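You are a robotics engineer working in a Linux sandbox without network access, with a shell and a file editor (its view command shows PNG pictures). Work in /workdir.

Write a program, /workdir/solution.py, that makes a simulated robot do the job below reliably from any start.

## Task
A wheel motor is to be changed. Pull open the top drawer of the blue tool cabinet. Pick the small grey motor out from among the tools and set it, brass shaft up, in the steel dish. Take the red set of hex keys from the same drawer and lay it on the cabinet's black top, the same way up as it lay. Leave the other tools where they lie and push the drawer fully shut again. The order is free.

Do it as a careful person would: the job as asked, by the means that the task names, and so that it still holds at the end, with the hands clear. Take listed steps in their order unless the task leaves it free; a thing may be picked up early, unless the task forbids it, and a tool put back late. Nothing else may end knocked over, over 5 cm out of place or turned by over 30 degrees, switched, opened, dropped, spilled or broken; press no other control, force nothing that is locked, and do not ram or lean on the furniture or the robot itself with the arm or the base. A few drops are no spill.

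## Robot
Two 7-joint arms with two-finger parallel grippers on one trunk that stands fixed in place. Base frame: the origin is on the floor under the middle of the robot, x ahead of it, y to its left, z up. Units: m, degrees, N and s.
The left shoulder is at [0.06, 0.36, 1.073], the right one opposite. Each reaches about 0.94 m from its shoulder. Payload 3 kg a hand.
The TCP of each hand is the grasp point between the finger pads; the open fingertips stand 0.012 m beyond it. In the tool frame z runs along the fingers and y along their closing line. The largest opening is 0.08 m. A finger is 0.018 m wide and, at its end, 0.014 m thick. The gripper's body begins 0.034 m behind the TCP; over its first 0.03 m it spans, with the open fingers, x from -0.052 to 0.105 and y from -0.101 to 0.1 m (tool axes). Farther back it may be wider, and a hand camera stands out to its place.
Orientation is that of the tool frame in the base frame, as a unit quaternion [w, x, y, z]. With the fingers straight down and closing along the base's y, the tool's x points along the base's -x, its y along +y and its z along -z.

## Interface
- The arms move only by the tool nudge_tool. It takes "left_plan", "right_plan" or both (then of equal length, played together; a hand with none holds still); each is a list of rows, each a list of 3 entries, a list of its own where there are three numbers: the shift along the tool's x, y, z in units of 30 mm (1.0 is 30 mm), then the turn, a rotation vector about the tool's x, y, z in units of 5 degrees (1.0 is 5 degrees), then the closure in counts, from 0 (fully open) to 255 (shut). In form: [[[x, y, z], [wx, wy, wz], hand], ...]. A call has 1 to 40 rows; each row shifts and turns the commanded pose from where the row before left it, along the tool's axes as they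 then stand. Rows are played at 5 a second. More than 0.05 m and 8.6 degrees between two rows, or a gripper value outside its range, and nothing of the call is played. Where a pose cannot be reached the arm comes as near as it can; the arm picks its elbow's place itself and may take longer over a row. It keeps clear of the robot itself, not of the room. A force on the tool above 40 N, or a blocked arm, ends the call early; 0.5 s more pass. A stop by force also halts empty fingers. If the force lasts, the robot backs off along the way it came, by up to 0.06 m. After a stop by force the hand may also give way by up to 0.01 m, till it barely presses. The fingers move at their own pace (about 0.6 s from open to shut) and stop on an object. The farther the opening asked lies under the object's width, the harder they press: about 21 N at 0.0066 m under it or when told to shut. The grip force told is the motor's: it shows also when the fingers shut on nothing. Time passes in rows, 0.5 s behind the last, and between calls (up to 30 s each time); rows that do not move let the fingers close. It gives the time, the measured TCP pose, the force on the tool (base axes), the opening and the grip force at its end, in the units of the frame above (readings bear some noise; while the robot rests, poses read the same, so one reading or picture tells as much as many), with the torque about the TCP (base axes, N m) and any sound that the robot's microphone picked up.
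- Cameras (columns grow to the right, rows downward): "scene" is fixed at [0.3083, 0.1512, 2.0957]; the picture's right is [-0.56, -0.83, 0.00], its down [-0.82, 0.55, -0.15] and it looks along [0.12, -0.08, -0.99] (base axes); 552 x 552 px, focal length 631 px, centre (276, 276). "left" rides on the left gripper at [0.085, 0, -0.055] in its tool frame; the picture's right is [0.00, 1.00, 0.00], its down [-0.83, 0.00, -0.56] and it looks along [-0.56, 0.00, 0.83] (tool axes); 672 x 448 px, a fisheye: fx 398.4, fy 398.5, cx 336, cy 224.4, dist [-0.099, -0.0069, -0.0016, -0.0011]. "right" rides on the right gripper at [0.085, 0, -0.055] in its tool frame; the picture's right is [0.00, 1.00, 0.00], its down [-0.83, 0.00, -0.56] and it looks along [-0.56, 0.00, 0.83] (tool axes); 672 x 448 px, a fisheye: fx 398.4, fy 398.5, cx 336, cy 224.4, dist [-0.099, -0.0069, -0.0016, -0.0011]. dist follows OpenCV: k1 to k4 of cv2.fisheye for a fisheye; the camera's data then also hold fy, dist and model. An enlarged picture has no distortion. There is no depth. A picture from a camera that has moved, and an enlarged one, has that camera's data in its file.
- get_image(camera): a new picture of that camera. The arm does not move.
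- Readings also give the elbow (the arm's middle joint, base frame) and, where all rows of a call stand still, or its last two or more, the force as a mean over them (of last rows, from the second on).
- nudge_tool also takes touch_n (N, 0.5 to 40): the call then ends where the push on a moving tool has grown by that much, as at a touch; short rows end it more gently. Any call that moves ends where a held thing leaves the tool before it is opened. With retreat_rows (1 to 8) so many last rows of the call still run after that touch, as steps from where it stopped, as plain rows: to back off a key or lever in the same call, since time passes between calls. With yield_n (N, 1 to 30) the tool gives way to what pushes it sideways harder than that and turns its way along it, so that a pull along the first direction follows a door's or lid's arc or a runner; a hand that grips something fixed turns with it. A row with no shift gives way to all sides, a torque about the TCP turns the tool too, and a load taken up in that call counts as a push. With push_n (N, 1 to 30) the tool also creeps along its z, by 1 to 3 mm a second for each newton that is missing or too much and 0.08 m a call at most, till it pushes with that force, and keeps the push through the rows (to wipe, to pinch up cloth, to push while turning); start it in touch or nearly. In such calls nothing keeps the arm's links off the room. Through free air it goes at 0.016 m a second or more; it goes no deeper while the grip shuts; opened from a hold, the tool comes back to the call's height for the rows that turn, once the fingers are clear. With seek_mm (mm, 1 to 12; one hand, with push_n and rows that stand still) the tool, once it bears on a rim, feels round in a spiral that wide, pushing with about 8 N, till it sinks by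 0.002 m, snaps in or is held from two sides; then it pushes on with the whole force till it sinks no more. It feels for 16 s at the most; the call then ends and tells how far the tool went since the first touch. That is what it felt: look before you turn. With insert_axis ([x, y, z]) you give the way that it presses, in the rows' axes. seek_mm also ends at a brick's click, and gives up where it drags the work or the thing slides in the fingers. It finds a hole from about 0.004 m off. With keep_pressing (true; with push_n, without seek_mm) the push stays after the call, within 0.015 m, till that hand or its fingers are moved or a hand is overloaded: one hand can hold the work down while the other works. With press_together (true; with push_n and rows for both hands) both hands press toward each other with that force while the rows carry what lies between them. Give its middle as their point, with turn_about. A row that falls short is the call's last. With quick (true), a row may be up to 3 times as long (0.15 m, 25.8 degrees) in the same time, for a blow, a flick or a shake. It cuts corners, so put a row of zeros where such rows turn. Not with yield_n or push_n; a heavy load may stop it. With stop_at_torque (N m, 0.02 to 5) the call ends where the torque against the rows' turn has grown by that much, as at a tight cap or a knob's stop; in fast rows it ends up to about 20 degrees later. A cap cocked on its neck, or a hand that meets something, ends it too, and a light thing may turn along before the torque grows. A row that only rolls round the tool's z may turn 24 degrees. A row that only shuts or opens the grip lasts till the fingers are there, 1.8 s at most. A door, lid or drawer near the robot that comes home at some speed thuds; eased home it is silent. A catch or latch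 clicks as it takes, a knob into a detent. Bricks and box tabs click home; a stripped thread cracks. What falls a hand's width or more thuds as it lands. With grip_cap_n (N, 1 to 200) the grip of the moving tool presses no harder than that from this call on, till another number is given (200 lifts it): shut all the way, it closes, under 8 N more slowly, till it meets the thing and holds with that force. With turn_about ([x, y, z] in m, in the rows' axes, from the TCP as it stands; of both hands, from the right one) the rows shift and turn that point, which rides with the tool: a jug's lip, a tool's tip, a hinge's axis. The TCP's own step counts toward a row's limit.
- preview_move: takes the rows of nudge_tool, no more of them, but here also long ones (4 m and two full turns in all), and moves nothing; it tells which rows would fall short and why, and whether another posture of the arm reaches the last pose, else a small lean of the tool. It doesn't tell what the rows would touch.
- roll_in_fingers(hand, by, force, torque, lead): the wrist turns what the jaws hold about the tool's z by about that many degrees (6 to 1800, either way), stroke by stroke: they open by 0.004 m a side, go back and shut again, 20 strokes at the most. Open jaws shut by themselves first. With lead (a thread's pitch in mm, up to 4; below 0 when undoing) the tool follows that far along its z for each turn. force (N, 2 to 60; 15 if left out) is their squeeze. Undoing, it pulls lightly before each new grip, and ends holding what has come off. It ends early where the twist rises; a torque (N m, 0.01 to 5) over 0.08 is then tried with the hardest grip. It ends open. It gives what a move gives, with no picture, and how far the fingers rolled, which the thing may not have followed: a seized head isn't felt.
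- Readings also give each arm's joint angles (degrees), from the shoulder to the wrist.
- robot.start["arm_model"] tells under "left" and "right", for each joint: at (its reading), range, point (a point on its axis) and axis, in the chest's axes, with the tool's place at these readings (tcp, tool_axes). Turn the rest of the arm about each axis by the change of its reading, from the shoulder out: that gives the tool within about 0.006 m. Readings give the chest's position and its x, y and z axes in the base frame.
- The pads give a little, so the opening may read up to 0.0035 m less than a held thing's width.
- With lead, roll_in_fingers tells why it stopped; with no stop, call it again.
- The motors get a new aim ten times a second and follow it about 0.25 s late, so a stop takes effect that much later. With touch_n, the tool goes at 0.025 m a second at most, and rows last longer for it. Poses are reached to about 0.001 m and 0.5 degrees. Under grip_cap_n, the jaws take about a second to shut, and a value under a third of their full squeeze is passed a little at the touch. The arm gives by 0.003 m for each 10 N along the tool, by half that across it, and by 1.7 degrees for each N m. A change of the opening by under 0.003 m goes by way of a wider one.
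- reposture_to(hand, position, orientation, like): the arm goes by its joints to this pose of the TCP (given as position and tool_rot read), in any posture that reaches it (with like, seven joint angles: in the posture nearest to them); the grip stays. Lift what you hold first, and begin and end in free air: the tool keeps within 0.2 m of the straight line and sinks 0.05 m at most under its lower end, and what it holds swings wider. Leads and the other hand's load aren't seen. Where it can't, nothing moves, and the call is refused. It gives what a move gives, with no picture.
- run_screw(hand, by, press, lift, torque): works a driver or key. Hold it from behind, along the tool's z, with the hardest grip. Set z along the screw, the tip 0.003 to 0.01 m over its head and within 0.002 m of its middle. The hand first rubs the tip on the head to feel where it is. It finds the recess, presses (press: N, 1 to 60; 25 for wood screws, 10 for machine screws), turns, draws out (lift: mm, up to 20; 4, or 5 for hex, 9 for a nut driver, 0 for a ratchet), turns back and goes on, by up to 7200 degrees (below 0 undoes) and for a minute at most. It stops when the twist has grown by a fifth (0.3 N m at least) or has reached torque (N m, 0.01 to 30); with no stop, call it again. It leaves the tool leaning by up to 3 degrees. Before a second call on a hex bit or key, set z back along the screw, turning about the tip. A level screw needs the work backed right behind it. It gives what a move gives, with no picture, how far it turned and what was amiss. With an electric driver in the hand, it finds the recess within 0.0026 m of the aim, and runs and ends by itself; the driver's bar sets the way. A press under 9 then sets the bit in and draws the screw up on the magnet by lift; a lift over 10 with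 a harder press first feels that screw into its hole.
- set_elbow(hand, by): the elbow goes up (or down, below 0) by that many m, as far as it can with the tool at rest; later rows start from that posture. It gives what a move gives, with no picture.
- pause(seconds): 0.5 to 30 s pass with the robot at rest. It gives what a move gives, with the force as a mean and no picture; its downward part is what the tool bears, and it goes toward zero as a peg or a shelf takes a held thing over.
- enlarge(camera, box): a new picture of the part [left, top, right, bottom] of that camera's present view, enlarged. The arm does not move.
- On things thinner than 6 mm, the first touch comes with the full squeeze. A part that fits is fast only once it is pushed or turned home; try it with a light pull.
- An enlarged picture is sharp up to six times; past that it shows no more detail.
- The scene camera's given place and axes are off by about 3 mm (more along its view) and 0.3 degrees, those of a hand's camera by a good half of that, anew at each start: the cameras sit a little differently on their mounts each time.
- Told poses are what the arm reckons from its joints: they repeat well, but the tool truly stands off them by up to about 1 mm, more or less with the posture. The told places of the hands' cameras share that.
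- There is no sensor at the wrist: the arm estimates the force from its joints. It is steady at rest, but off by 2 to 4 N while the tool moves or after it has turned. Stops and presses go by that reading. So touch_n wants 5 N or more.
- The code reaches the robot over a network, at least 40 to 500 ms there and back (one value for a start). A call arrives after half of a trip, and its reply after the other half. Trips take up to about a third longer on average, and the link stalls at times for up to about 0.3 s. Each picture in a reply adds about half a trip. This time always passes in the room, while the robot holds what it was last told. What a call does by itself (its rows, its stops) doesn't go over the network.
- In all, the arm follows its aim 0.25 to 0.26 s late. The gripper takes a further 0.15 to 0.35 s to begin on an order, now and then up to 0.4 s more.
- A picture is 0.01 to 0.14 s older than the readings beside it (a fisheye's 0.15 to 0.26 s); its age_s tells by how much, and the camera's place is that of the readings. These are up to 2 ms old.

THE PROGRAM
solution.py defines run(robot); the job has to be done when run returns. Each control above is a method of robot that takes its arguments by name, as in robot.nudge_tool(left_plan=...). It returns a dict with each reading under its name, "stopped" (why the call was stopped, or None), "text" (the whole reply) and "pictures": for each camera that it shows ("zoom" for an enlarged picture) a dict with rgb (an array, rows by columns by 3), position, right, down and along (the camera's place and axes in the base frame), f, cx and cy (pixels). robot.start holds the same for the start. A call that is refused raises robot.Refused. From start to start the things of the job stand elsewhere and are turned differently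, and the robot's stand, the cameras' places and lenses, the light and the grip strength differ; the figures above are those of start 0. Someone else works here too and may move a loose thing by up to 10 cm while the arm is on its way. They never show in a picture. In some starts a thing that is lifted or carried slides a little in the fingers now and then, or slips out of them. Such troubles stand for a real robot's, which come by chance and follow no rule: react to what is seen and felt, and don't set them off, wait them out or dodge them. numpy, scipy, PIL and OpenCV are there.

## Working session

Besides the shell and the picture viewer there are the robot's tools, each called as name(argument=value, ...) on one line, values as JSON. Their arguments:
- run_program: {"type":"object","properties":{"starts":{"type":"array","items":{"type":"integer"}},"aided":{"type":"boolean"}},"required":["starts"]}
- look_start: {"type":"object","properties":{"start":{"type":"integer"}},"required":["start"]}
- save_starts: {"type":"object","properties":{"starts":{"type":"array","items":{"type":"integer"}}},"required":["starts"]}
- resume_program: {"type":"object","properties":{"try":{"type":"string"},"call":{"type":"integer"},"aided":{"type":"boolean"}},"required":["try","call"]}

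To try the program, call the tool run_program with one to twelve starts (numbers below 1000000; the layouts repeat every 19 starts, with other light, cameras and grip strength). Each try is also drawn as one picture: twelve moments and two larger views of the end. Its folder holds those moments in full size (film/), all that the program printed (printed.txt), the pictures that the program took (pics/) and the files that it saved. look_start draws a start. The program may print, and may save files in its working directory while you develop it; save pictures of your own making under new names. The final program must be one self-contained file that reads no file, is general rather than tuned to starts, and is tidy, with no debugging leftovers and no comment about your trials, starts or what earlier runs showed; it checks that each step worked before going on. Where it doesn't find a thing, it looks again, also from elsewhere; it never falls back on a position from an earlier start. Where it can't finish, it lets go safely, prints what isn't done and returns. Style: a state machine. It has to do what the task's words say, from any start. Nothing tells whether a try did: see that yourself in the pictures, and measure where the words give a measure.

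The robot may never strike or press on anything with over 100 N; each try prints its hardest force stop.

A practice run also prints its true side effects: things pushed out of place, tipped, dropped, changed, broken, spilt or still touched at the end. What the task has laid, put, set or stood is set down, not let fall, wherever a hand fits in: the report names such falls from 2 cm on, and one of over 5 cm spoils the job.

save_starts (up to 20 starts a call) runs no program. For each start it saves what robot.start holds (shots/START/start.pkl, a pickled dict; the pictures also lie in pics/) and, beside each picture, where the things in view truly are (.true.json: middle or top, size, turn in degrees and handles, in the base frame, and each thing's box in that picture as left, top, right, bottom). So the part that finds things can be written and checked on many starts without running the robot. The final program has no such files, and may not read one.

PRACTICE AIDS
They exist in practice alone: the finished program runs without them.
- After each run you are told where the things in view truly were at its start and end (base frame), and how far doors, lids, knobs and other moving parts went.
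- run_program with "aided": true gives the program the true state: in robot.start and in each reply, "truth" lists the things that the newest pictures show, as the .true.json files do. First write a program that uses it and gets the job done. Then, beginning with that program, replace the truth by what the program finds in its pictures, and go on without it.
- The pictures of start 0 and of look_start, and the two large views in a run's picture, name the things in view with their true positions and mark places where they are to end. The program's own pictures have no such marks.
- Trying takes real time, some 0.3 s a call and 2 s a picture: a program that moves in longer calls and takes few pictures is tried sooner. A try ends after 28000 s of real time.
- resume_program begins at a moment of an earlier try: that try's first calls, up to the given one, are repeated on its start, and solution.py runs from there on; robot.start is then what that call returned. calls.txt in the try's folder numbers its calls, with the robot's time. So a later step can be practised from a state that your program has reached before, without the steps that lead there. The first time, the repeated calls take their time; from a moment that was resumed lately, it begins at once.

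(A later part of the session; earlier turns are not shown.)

```bash
cd /workdir && ls -la . src dev && cat src/a_head.py src/b_shapes.py
```

```text
.:
total 40
drwxr-xr-x  8 agent agent 4096 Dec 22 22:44 .
drwxr-xr-x 22 root  root  4096 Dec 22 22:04 ..
drwxr-xr-x  2 agent agent 4096 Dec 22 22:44 dev
drwxr-xr-x  2 agent agent 4096 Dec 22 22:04 pics
drwxr-xr-x 28 agent agent 4096 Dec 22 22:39 runs
drwxr-xr-x 21 agent agent 4096 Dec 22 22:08 shots
-rw-r--r--  1 agent agent 5246 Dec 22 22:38 solution.py
drwxr-xr-x  2 agent agent 4096 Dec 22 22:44 src
drwxr-xr-x  3 agent agent 4096 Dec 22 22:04 start0

dev:
total 8836
drwxr-xr-x 2 agent agent    4096 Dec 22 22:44 .
drwxr-xr-x 8 agent agent    4096 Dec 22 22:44 ..
-rw-r--r-- 1 agent agent    2502 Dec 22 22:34 base.py
-rwxr-xr-x 1 agent agent     175 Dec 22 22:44 build.sh
-rw-r--r-- 1 agent agent    1724 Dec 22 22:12 cam.py
-rw-r--r-- 1 agent agent     412 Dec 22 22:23 data.py
-rw-r--r-- 1 agent agent    1394 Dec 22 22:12 kin.py
-rw-r--r-- 1 agent agent 1755890 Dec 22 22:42 m.png
-rw-r--r-- 1 agent agent 3359451 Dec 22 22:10 m_right.png
-rw-r--r-- 1 agent agent 3853769 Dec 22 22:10 m_scene.png
-rw-r--r-- 1 agent agent     532 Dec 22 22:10 mont.py
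-rw-r--r-- 1 agent agent   27228 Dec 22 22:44 sol.py
-rw-r--r-- 1 agent agent     832 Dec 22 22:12 t1.py
-rw-r--r-- 1 agent agent    2682 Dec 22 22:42 t2.py
-rw-r--r-- 1 agent agent    1616 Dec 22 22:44 t3.py

src:
total 48
drwxr-xr-x 2 agent agent 4096 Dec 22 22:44 .
drwxr-xr-x 8 agent agent 4096 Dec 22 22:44 ..
-rw-r--r-- 1 agent agent 4131 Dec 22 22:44 a_head.py
-rw-r--r-- 1 agent agent 5460 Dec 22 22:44 b_shapes.py
-rw-r--r-- 1 agent agent 8741 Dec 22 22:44 c_vision.py
-rw-r--r-- 1 agent agent 8896 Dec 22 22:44 d_cabinet.py
"""Fetch the spare wheel motor and the hex key set from the tool cabinet.

The job is a state machine (class Job, at the end of the file). Things are found
by fitting painted shape models to the hand cameras' pictures; grasps and
set-downs are chosen against a height map of what stands around them.

Lengths are in metres and angles in degrees. Poses are 4 x 4 matrices in the base frame.
"""
from dataclasses import dataclass
from itertools import product

import cv2
import numpy as np
from scipy.optimize import least_squares
from scipy.spatial.transform import Rotation

# The cabinet's own frame has its origin on the floor under the middle of the shut
# handle's front face; u runs into the cabinet and v to the left.
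MAT_U, MAT_V, MAT_Z = (0.044, 0.480), 0.328, 0.960      # the black top
CASE_U, CASE_V, RIM_Z = (0.032, 0.492), 0.340, 0.968    # the blue rim round it
PANEL_U, PANEL_Z = (0.034, 0.053), 0.931                # the drawer's blue front
LIP_Z, LIP_HEIGHT, LIP_V = 0.9165, 0.025, 0.290         # the handle's turned-down lip
TRAY_U, TRAY_V, TRAY_Z = 0.056, 0.300, 0.852            # inside of the drawer
WALL_Z = 0.911                                          # top of the drawer's walls
PULL = 0.362                                            # a little short of the runners' end
DISH_RADIUS, DISH_FLOOR_Z, DISH_RIM_Z = 0.059, 0.971, 0.994

FULL_OPENING = 0.080
FINGERTIP = 0.012
UP = np.array([0.0, 0.0, 1.0])
FINGERS_DOWN = np.diag([-1.0, 1.0, -1.0])


class Trouble(Exception):
    """A step cannot be carried out."""


# ---------------------------------------------------------------- geometry

def turn(axis, degrees):
    return Rotation.from_euler(axis, degrees, degrees=True).as_matrix()


def turn_by(vector):
    return Rotation.from_rotvec(vector, degrees=True).as_matrix()


def unit(vector):
    return np.asarray(vector, float) / np.linalg.norm(vector)


def swing(start, end):
    """Rotation vector of the shortest turn from one direction to another."""
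    axis = np.cross(start, end)
    size = np.linalg.norm(axis)
    angle = np.degrees(np.arctan2(size, np.dot(start, end)))
    return angle * (axis / size if size > 1e-9 else np.array([1.0, 0.0, 0.0]))


def pose(position, rotation=np.eye(3)):
    """One pose, or a stack of them."""
    position, rotation = np.asarray(position, float), np.asarray(rotation, float)
    out = np.zeros(np.broadcast_shapes(position.shape[:-1], rotation.shape[:-2]) + (4, 4))
    out[..., :3, :3], out[..., :3, 3], out[..., 3, 3] = rotation, position, 1.0
    return out


def carry(frame, points):
    """Points given in a frame (or in each of a stack of frames), in that frame's parent."""
    return np.asarray(points, float) @ np.swapaxes(frame[..., :3, :3], -1, -2) + (
        frame[..., None, :3, 3] if frame.ndim > 2 else frame[:3, 3])


def shifted(frame, offset):
    return pose(frame[..., :3, 3] + offset, frame[..., :3, :3])


def at_height(frame, z):
    out = frame.copy()
    out[..., 2, 3] = z
    return out


def gap(first, second):
    """Distance and angle between poses."""
    cosine = ((first[..., :3, :3] * second[..., :3, :3]).sum((-1, -2)) - 1) / 2
    return (np.linalg.norm(first[..., :3, 3] - second[..., :3, 3], axis=-1),
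            np.degrees(np.arccos(np.clip(cosine, -1, 1))))


def near(first, second, distance, angle):
    apart, turned = gap(first, second)
    return (apart <= distance) & (turned <= angle)


def tilt(frame):
    return np.degrees(np.arccos(np.clip(frame[2, 2], -1, 1)))


def box(xs, ys, zs):
    return np.array(list(product(xs, ys, zs)), float)


def skin(xs, ys, zs, step):
    """Points spread over the faces of a box."""
    grid = box(*(np.linspace(a, b, int(np.ceil((b - a) / step)) + 1) for a, b in (xs, ys, zs)))
    return grid[((grid == grid.min(0)) | (grid == grid.max(0))).any(1)]


def drum(radius, zs, x=0.0, y=0.0, sides=14):
    angles = np.linspace(0, 2 * np.pi, sides, endpoint=False)
    return np.array([(x + radius * np.cos(a), y + radius * np.sin(a), z) for a in angles for z in zs])


def ramp(value, low, high):
    return np.clip((value - low) / (high - low), 0.0, 1.0)


# ---------------------------------------------------------------- shapes

@dataclass(eq=False)
class Shape:
    """A thing as painted convex pieces, in its own frame with z up."""
    name: str
    pieces: list            # (paint, corners); the first paint is the one searched for
    rests: list             # its own direction that points up, for each way it can lie
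    grips: tuple = ()       # (its axis to close the fingers along, width, point to hold)
    grip_play: float = 0.0  # how far beside that point it may be held
    round: bool = False

    def __post_init__(self):
        self.corners = np.vstack([corners for _, corners in self.pieces])
        self.radius = np.linalg.norm(self.corners, axis=1).max()
        self.outline = skin(*zip(self.corners.min(0), self.corners.max(0)), 0.013)
        self.lows = np.array([corners.min(0) for _, corners in self.pieces])
        self.highs = np.array([corners.max(0) for _, corners in self.pieces])
        ends = np.cumsum([len(corners) for _, corners in self.pieces])
        self.spans = [(paint, slice(end - len(corners), end)) for (paint, corners), end in zip(self.pieces, ends)]

    def far_to_near(self, eye):
        """Paint and corner numbers of the pieces, in the order to draw them for an eye."""
        parted = self.highs[:, None] <= self.lows[None] + 1e-6
        level = (self.highs[:, None] + self.lows[None]) / 2
        side = parted * np.sign(eye - level)
        behind = (side - side.transpose(1, 0, 2))
        covered = (behind > 0).any(2) & ~(behind < 0).any(2)
        depth = np.zeros(len(self.pieces))
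        for _ in self.pieces:
            depth = (covered * (depth + 1)).max(1)
        return [self.spans[index] for index in np.argsort(-depth, kind="stable")]

    def resting(self, rest, x, y, yaw, support):
        """Its pose when it lies that way up on a level surface."""
        up = unit(rest)
        return pose([x, y, support - (self.corners @ up).min()], turn("z", yaw) @ turn_by(swing(up, UP)))


MOTOR = Shape(
    "motor",
    [("green", np.vstack([box((-0.0228, 0.0228), (-0.023, 0.023), (0.005, 0.007)),
                          box((-0.021, 0.021), (-0.025, 0.025), (0.005, 0.007))])),
     ("dark", drum(0.022, (-0.013, 0.005), y=0.003)),
     ("white", box((-0.009, 0.009), (-0.023, -0.0165), (0.007, 0.013))),
     ("dark", drum(0.008, (0.007, 0.012), y=0.003)),
     ("yellow", drum(0.004, (0.012, 0.024), y=0.003, sides=8))],
    rests=[(0, 0, 1), (1, 0, 0.05), (-1, 0, 0.05), (0, -1, 0), (0, 1, 0.33),
           (0.67, 0, -0.74), (-0.67, 0, -0.74), (0, -0.69, -0.73), (0, 0.45, -0.89)],
    grips=((0, 0.0455, (0, 0.003, 0)), (1, 0.050, (0, 0, 0))),
    grip_play=0.006)

KEYS = Shape(
    "hex key set",
    [("red", box((-0.0525, 0.0525), (0.0125, 0.018), (-0.014, 0.014))),
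     ("red", box((-0.0525, 0.0525), (-0.018, -0.0125), (-0.014, 0.014))),
     ("red", box((-0.026, 0.026), (-0.0125, 0.0125), (-0.014, -0.005))),
     ("green", box((-0.048, 0.009), (0.006, 0.0105), (0.005, 0.010))),
     ("white", box((-0.048, 0.017), (0.001, 0.006), (0.005, 0.010))),
     ("blue", box((-0.048, 0.025), (-0.0047, 0.001), (0.005, 0.010))),
     ("yellow", box((-0.048, 0.034), (-0.0125, -0.0047), (0.004, 0.011)))],
    rests=[(0, 0, 1), (0, 1, 0), (0, -1, 0), (0, 0, -1), (1, 0, 0), (-1, 0, 0)],
    grips=((1, 0.036, (0, 0, 0)), (2, 0.028, (0, 0, 0))),
    grip_play=0.022)

TAPE = Shape(
    "tape measure",
    [("blue", drum(0.0255, (0.0145, 0.018), x=-0.002)[:, [0, 2, 1]]),
     ("blue", drum(0.0255, (-0.018, -0.0145), x=-0.002)[:, [0, 2, 1]]),
     ("dark", box((-0.012, 0.010), (0.018, 0.020), (-0.022, 0.022))),
     ("dark", box((-0.020, 0.016), (-0.0185, -0.018), (-0.012, 0.012))),
     ("dark", np.vstack([drum(0.0335, (-0.0145, 0.0145), x=-0.002)[:, [0, 2, 1]],
                         box((-0.035, 0.035), (-0.0145, 0.0145), (-0.0335,))])),
     ("blue", np.array([(x, y, z) for y in (-0.0075, 0.0075)
                        for x, z in ((0.012, 0.031), (0.016, 0.035), (0.029, 0.022), (0.026, 0.019))]))],
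    rests=[(0, 0, 1)])

DISH = Shape(
    "dish",
    [("steel", drum(DISH_RADIUS, (0.0,), sides=36)), ("dark", drum(0.05, (MAT_Z - DISH_RIM_Z,)))],
    rests=[(0, 0, 1)], round=True)

# The gripper in the tool frame, without its fingers.
HAND = np.vstack([
    skin((-0.020, 0.020), (-0.102, 0.102), (-0.064, -0.034), 0.0105),   # body, lower part
    skin((-0.024, 0.024), (-0.102, 0.102), (-0.105, -0.080), 0.026),    # body, upper part
    skin((-0.053, -0.030), (-0.017, 0.017), (-0.081, -0.045), 0.012),   # housing on its back
    skin((0.076, 0.109), (-0.013, 0.013), (-0.083, -0.049), 0.012),     # camera
    box((0.035, 0.055), (-0.006, 0.006), (-0.072,)),                    # camera bracket
    box((-0.07, -0.04), (-0.08, -0.05), (-0.10,)),                      # grip on the wrist
    drum(0.047, (-0.11, -0.15))])


def finger_boxes(opening):
    """Tip and root of each finger, as x, y and z ranges in the tool frame."""
    for side in (-1, 1):
        for half, inner, outer, zs in ((0.009, 0.0, 0.0155, (-0.007, FINGERTIP)),
                                       (0.010, 0.006, 0.021, (-0.016, -0.008)),
                                       (0.011, 0.012, 0.027, (-0.034, -0.018))):
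            yield (-half, half), sorted(side * (opening / 2 + y) for y in (inner, outer)), zs


def finger_points(opening):
    return np.vstack([skin(*ranges, 0.011) for ranges in finger_boxes(opening)])
```

```bash
cd /workdir && cat src/c_vision.py src/d_cabinet.py
```

```text
# ---------------------------------------------------------------- pictures

PAINTS = ("dark", "green", "red", "yellow", "blue", "white", "steel")
SURE, PLAUSIBLE = 0.55, 0.25  # qualities of a fit


class View:
    """One picture with its camera. `blind` lists convex bodies that block part of it."""

    def __init__(self, picture, blind=()):
        self.camera = picture
        self.origin = np.array(picture["position"], float)
        self.axes = Rotation.from_matrix(
            np.column_stack([picture[key] for key in ("right", "down", "along")])).as_matrix()
        self.rgb = cv2.GaussianBlur(np.asarray(picture["rgb"], np.float32), (0, 0), 0.7)
        self.open = np.full(self.rgb.shape[:2], 255, np.uint8)
        if picture.get("model") == "fisheye":
            rows, columns = np.indices(self.open.shape)
            self.open[np.hypot(columns - picture["cx"], rows - picture["cy"]) > 0.88 * picture["f"]] = 0
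        blocked = np.zeros_like(self.open)
        for body in blind:
            cv2.fillConvexPoly(blocked, cv2.convexHull(self.project(body).astype(np.int32)), 255)
        self.open[cv2.dilate(blocked, np.ones((25, 25), np.uint8)) > 0] = 0
        grey = self.rgb.mean(2)[self.open > 0]
        dull = grey[(grey > 18) & (grey < 85)]
        self.black = float(np.median(dull)) if dull.size else 40.0

    def project(self, points):
        camera = self.camera
        x, y, z = np.moveaxis((points - self.origin) @ self.axes, -1, 0)
        if camera.get("model") == "fisheye":
            off = np.maximum(np.hypot(x, y), 1e-9)
            angle = np.minimum(np.arctan2(off, z), 1.3)
            scale = angle * np.polyval([*camera["dist"][::-1], 1.0], angle ** 2) / off
        else:
            scale = 1 / np.maximum(z, 1e-3)
        return np.stack([camera["cx"] + camera["f"] * x * scale,
                         camera["cy"] + camera.get("fy", camera["f"]) * y * scale], -1)

    def sample(self, grid):
        """Colours seen at a two-dimensional grid of points, and which of them are in sight."""
        pixels = self.project(grid).astype(np.float32)
        return (cv2.remap(self.rgb, pixels, None, cv2.INTER_LINEAR),
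                cv2.remap(self.open, pixels, None, cv2.INTER_NEAREST) > 0)

    def paints(self, grid):
        """How much each point looks like each paint (0 to 1), and which points are in sight."""
        rgb, seen = self.sample(grid)
        r, g, b = np.moveaxis(np.log(rgb + 8), -1, 0)
        light = rgb.mean(-1) / self.black
        lit = ramp(rgb.max(-1), 14, 24)
        found = {
            "green": ramp(g - (r + b) / 2, 0.10, 0.22) * ramp(g - r, -0.10, 0.0) * lit,
            "red": ramp(r + b - 2 * g, 0.15, 0.35) * ramp(r - g, 0.35, 0.60) * lit,
            "yellow": ramp(g - b, 0.40, 0.60) * ramp(r - g, 0.0, 0.12) * ramp(light, 0.9, 1.4),
            "blue": ramp(b - r, 0.03, 0.25) * ramp(b - g, -0.03, 0.08) * lit,
            "white": ramp(light, 2.2, 3.2) * ramp(r - b, 0.8, 0.55),
            "steel": ramp(light, 1.6, 2.2) * ramp(b - r, 0.45, 0.25),
        }
        return {paint: share * seen for paint, share in found.items()}, seen


class Patch:
    """The part of a view round one place, ready to be compared with a shape."""
    SIZE = 150

    def __init__(self, view, centre, half_width, relief=None):
        self.origin = view.origin
        along = unit(centre - view.origin)
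        right = unit(np.cross(view.axes[:, 1], along))
        self.axes = np.column_stack([right, np.cross(along, right), along])
        ticks = np.linspace(-half_width, half_width, self.SIZE)
        grid = centre + ticks[None, :, None] * self.axes[:, 0] + ticks[:, None, None] * self.axes[:, 1]
        self.cell = ticks[1] - ticks[0]
        self.focal = np.linalg.norm(centre - view.origin) / self.cell
        found, seen = view.paints(grid)
        if relief is not None:
            seen &= ~relief.hides(view.origin, grid, centre[2] + 0.025)
        votes = {paint: 1.6 * share - 0.6 for paint, share in found.items()}
        votes["green"] = np.maximum(votes["green"], 0.8 * found["white"] - 0.6)  # glare on the board
        self.votes = np.stack([votes.get(paint, 0.0) * seen for paint in PAINTS], -1).astype(np.float32).ravel()
        self.seen = seen.ravel()

    def compare(self, shape, frame):
        """Summed votes for the shape in this pose, and the painted area in sight (both m^2)."""
        eye = (self.origin - frame[:3, 3]) @ frame[:3, :3]
        local = (carry(frame, shape.corners) - self.origin) @ self.axes
        pixels = local[:, :2] / np.maximum(local[:, 2:], 0.01) * self.focal + (self.SIZE - 1) / 2
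        pixels = np.round(pixels * 16).astype(np.int32)
        drawing = np.zeros((self.SIZE, self.SIZE), np.uint8)
        for paint, span in shape.far_to_near(eye):
            cv2.fillConvexPoly(drawing, cv2.convexHull(pixels[span]), PAINTS.index(paint), shift=4)
        painted = np.flatnonzero(drawing.ravel() > 0)
        votes = self.votes[painted * len(PAINTS) + drawing.ravel()[painted]].sum()
        return np.array([votes, np.count_nonzero(self.seen[painted])]) * self.cell ** 2


@dataclass
class Sighting:
    pose: np.ndarray
    score: float    # m^2 of agreeing picture
    quality: float  # that score as a share of the best possible one


def judge(shape, patches, frame):
    score, area = sum(patch.compare(shape, frame) for patch in patches)
    return Sighting(frame, score, score / max(area, 1.5e-4))


def settle(shape, patches, frame, shifts, turns, steps=(4, 2, 1, 0.5)):
    """Climb to the pose that fits best, shifting and turning along the given axes only."""
    per_mm = np.degrees(0.001 / shape.radius)
    moves = [(0.001 * np.asarray(axis), np.zeros(3)) for axis in shifts]
    moves += [(np.zeros(3), per_mm * np.asarray(axis)) for axis in turns]
    best = judge(shape, patches, frame)
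    for step in steps:
        trials = [(size * shift, turn_by(size * spin)) for shift, spin in moves for size in (step, -step)]
        for _ in range(12):
            before = best
            for shift, spin in trials:
                trial = judge(shape, patches, pose(best.pose[:3, 3] + shift, spin @ best.pose[:3, :3]))
                if trial.score > best.score:
                    best = trial
            if best is before:
                break
    return best


def settle_level(shape, patches, frame, steps=(4, 2, 1, 0.5)):
    return settle(shape, patches, frame, np.eye(3)[:2], [] if shape.round else [UP], steps)


def patches_round(shape, views, centre, relief):
    return [Patch(view, np.array(centre), shape.radius + 0.028, relief) for view in views]


def fit_lying(shape, patches, spot, support, rest):
    """The best pose near a spot for the shape lying one way up."""
    yaws = [0] if shape.round else range(0, 360, 20)
    rough = [judge(shape, patches, shape.resting(rest, *spot[:2], yaw, support)) for yaw in yaws]
    rough.sort(key=lambda sighting: -sighting.score)
    finer = [settle_level(shape, patches, sighting.pose, (6, 3)) for sighting in rough[:6]]
    return settle_level(shape, patches, max(finer, key=lambda sighting: sighting.score).pose, (2, 1, 0.5))


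def peaks(image, count, spacing):
    """Row, column and value of the highest peaks of an image."""
    image = image.astype(np.float32)
    for _ in range(count):
        _, value, _, (column, row) = cv2.minMaxLoc(image)
        yield row, column, value
        cv2.circle(image, (column, row), int(spacing), -1.0, -1)


def find(shape, views, area, relief=None, spots=3):
    """Search a level area for the shape; None if nothing there looks like it."""
    grid = area.grid(shape.resting(shape.rests[0], 0, 0, 0, area.z)[2, 3], cell=0.003)
    width = int(1.5 * shape.radius / 0.003) | 1
    disc = cv2.getStructuringElement(cv2.MORPH_ELLIPSE, (width, width)).astype(np.float32)
    heat = np.max([cv2.filter2D(view.paints(grid)[0][shape.pieces[0][0]], -1, disc / disc.sum(),
                                borderType=cv2.BORDER_CONSTANT) for view in views], 0)
    heat = cv2.GaussianBlur(heat, (0, 0), width / 6)
    places = [(grid[row, column], patches_round(shape, views, grid[row, column], relief))
              for row, column, value in peaks(heat, spots, width) if value > 0.015]
    best = None
    for rests in (shape.rests[:1], shape.rests[1:]):
        for (spot, patches), rest in product(places, rests):
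            sighting = fit_lying(shape, patches, spot, area.support(spot), rest)
            if best is None or sighting.score * abs(sighting.quality) > best.score * abs(best.quality):
                best = sighting
        if best is not None and best.quality > SURE:
            break
    return best if best is not None and best.quality > PLAUSIBLE else None


# ---------------------------------------------------------------- the cabinet

@dataclass
class Area:
    """A level rectangle in the cabinet's frame on which things lie."""
    cabinet: np.ndarray
    us: tuple
    half_width: float
    z: float
    dish: np.ndarray = None

    def grid(self, z, cell):
        us, vs = np.arange(*self.us, cell), np.arange(-self.half_width, self.half_width, cell)
        return carry(self.cabinet, np.stack(np.broadcast_arrays(us[:, None], vs[None], z), -1))

    def inset(self, points):
        """How far inside the edges points lie."""
        u, v, _ = np.moveaxis(carry(np.linalg.inv(self.cabinet), points), -1, 0)
        return np.minimum(np.minimum(u - self.us[0], self.us[1] - u), self.half_width - abs(v))

    def support(self, point):
        in_dish = self.dish is not None and np.linalg.norm(point[:2] - self.dish[:2]) < DISH_RADIUS
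        return DISH_FLOOR_Z if in_dish else self.z


def guess_cabinet(view):
    """A rough frame of the cabinet: the dark rectangle in a blue border."""
    cell, best = 0.005, (-np.inf, None)
    rows, columns = round((MAT_U[1] - MAT_U[0]) / cell), round(2 * MAT_V / cell)
    inside = np.pad(np.ones((rows, columns), np.float32), 3)
    for yaw in range(-24, 25, 3):
        area = Area(pose([0, 0, 0], turn("z", yaw)), (0.25, 1.45), 0.9, MAT_Z)
        grid = area.grid(RIM_Z, cell)
        rgb, seen = view.sample(grid)
        blue = view.paints(grid)[0]["blue"].astype(np.float32)
        dark = ((rgb.mean(-1) < 1.6 * view.black) * seen * (1 - blue)).astype(np.float32)
        score = (cv2.matchTemplate(dark, inside / inside.sum(), cv2.TM_CCORR)
                 + cv2.matchTemplate(blue, (1 - inside) / (1 - inside).sum(), cv2.TM_CCORR))
        row, column, value = next(peaks(score, 1, 1))
        if value > best[0]:
            corner = grid[row + 3, column + 3] * [1, 1, 0]
            best = value, pose(corner + turn("z", yaw) @ [-MAT_U[0], MAT_V, 0], turn("z", yaw))
    return best[1]


def find_cabinet(view):
    """The cabinet's frame, from the edges between its black top and blue rim; None if unsure."""
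    frame = guess_cabinet(view)
    across = np.arange(-0.016, 0.016, 0.0005)
    for _ in range(2):
        eye = carry(np.linalg.inv(frame), view.origin)
        marks = []
        for axis, level, outward in ((0, MAT_U[0], -1), (0, MAT_U[1], 1), (1, -MAT_V, -1), (1, MAT_V, 1)):
            low, high = MAT_U if axis else (-MAT_V, MAT_V)
            grid = np.zeros((50, len(across), 3))
            grid[..., axis] = level + outward * across
            grid[..., 1 - axis] = np.linspace(low + 0.02, high - 0.02, 50)[:, None]
            grid[..., 2] = RIM_Z if (eye[axis] - level) * outward > 0 else MAT_Z
            rgb, seen = view.sample(carry(frame, grid))
            blueness = rgb[..., 2] - rgb[..., 0]
            for line, values in zip(grid[seen.all(1)], blueness[seen.all(1)]):
                base = np.median(values[:10])
                if base < 4 and values.max() > max(base + 12, 6):
                    marks.append((line[np.argmax(values > (base + values.max()) / 2)], axis, level))
        if len(marks) < 40:
            return None
        points, axes, levels = (np.array(column) for column in zip(*marks))
        weights = np.where(levels == MAT_U[1], 0.3, 1.0)

        def misfit(change):
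            local = (points - [change[0], change[1], 0]) @ turn("z", change[2])
            return (local[np.arange(len(axes)), axes] - levels) * weights

        fit = least_squares(misfit, np.zeros(3), loss="soft_l1", f_scale=0.001, x_scale=[1, 1, 200])
        frame = frame @ pose([fit.x[0], fit.x[1], 0], turn("z", fit.x[2]))
    agree = abs(fit.fun) < 0.004
    return frame if (agree & (levels == MAT_U[0])).sum() >= 25 and (agree & (axes == 1)).sum() >= 15 else None


def drawer_travel(view, cabinet):
    """How far the top drawer stands out, from where its bright handle meets its blue front."""
    us = np.arange(-0.40, 0.07, 0.001)
    grid = carry(cabinet, np.stack(np.broadcast_arrays(
        us[:, None], np.linspace(-0.24, 0.24, 49)[None], PANEL_Z - 0.002), -1))
    rgb, seen = view.sample(grid)
    usable = seen.sum(1) >= 12
    red, _, blue = np.array([np.median(row[mask], 0) if ok else np.zeros(3)
                             for row, mask, ok in zip(rgb, seen, usable)]).T
    for index in range(len(us) - 14, 22, -1):
        handle, panel = slice(index - 22, index - 3), slice(index + 3, index + 13)
        if (usable[index - 22:index + 13].all() and red[handle].min() > 2.2 * view.black
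                and red[handle].mean() > 1.4 * red[panel].mean() and np.median((blue - red)[panel]) > 0
                and red[index] > (red[index - 4] + red[panel].mean()) / 2):
            return PANEL_U[0] - us[index] - 0.0005
    return None


class Relief:
    """What stands in and on the cabinet, as footprints by height."""
    CELL, CORNER, SHAPE = 0.0015, np.array([-0.54, -0.51]), (740, 680)

    def __init__(self, cabinet, travel):
        self.to_local = np.linalg.inv(cabinet)
        self.masks, self.distances = {}, {}
        blocks = [(TRAY_Z, (-travel, CASE_U[0]), (-CASE_V, CASE_V)),
                  (WALL_Z, (PANEL_U[0] - travel, TRAY_U - travel), (-TRAY_V, TRAY_V)),
                  (PANEL_Z, (-travel, PANEL_U[1] - travel), (-CASE_V, CASE_V)),
                  (MAT_Z, CASE_U, (-CASE_V, CASE_V)),
                  (RIM_Z, (CASE_U[0], MAT_U[0]), (-CASE_V, CASE_V))]
        for side in (-1, 1):
            blocks += [(WALL_Z, (PANEL_U[0] - travel, CASE_U[0]), (side * TRAY_V, side * (TRAY_V + 0.02))),
                       (RIM_Z, CASE_U, (side * MAT_V, side * CASE_V))]
        for z, us, vs in blocks:
            self.add(z, carry(cabinet, box(us, vs, (z,))))

    def cells(self, points):
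        return (carry(self.to_local, points)[..., :2] - self.CORNER) / self.CELL

    def index(self, points):
        cells = np.clip(np.round(self.cells(points)).astype(int), 0, np.array(self.SHAPE) - 1)
        return cells[..., 0] * self.SHAPE[1] + cells[..., 1]

    def add(self, z, points):
        """Add the convex footprint of some points, standing up to height z."""
        mask = self.masks.setdefault(round(z, 3), np.zeros(self.SHAPE, np.uint8))
        outline = cv2.convexHull(np.round(self.cells(points)[:, ::-1] * 16).astype(np.int32))
        cv2.fillConvexPoly(mask, outline, 1, shift=4)
        self.distances.pop(round(z, 3), None)

    def add_shape(self, shape, frame):
        points = carry(frame, shape.corners)
        top = points[:, 2].max()
        for drop, below in ((0.0, 0.009), (0.007, 0.018), (0.016, 1.0)):
            self.add(top - drop, points[points[:, 2] > top - below])

    def hides(self, eye, points, above):
        """Which points are hidden from the eye by something higher than `above`."""
        hidden = np.zeros(points.shape[:-1], bool)
        for z, mask in self.masks.items():
            if above < z < eye[2]:
                share = (eye[2] - z) / np.maximum(eye[2] - points[..., 2:], 1e-3)
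                hidden |= mask.ravel()[self.index(eye + (points - eye) * share)] > 0
        return hidden

    def clearance(self, points, above=0.0):
        """Least distance of each set of points from all that is higher than `above`."""
        index, heights = self.index(points), points[..., 2].astype(np.float32)
        least = np.full(points.shape[:-2], 0.1)
        for z, mask in self.masks.items():
            if z <= above or z < heights.min() - 0.05:
                continue
            if z not in self.distances:
                outside, inside = (cv2.distanceTransform(m, cv2.DIST_L2, 5) for m in (1 - mask, mask))
                self.distances[z] = (outside - inside).ravel() * np.float32(self.CELL)
            beside, over = self.distances[z][index], heights - np.float32(z)
            apart = np.where((beside > 0) & (over > 0), np.hypot(beside, over), np.maximum(beside, over))
            least = np.minimum(least, apart.min(-1))
        return least


def mosaic(views, grid):
    """Paint masks over a grid, each point taken from the last view that has it in sight."""
    masks = {paint: np.zeros(grid.shape[:2], bool) for paint in PAINTS[1:]}
    for view in views:
        found, seen = view.paints(grid)
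        for paint, mask in masks.items():
            mask[seen] = found[paint][seen] > 0.5
    return masks


def blobs(mask, grid, least_width, bridge=1):
    """The grid points of each blob that is so many cells wide, after bridging gaps."""
    mask = cv2.morphologyEx(mask.astype(np.uint8), cv2.MORPH_CLOSE, np.ones((bridge, bridge), np.uint8))
    mask = cv2.morphologyEx(mask, cv2.MORPH_OPEN, np.ones((least_width, least_width), np.uint8))
    count, labels = cv2.connectedComponents(mask)
    found = [grid[labels == label] for label in range(1, count)]
    return [points for points in found if len(points) >= 12]
```

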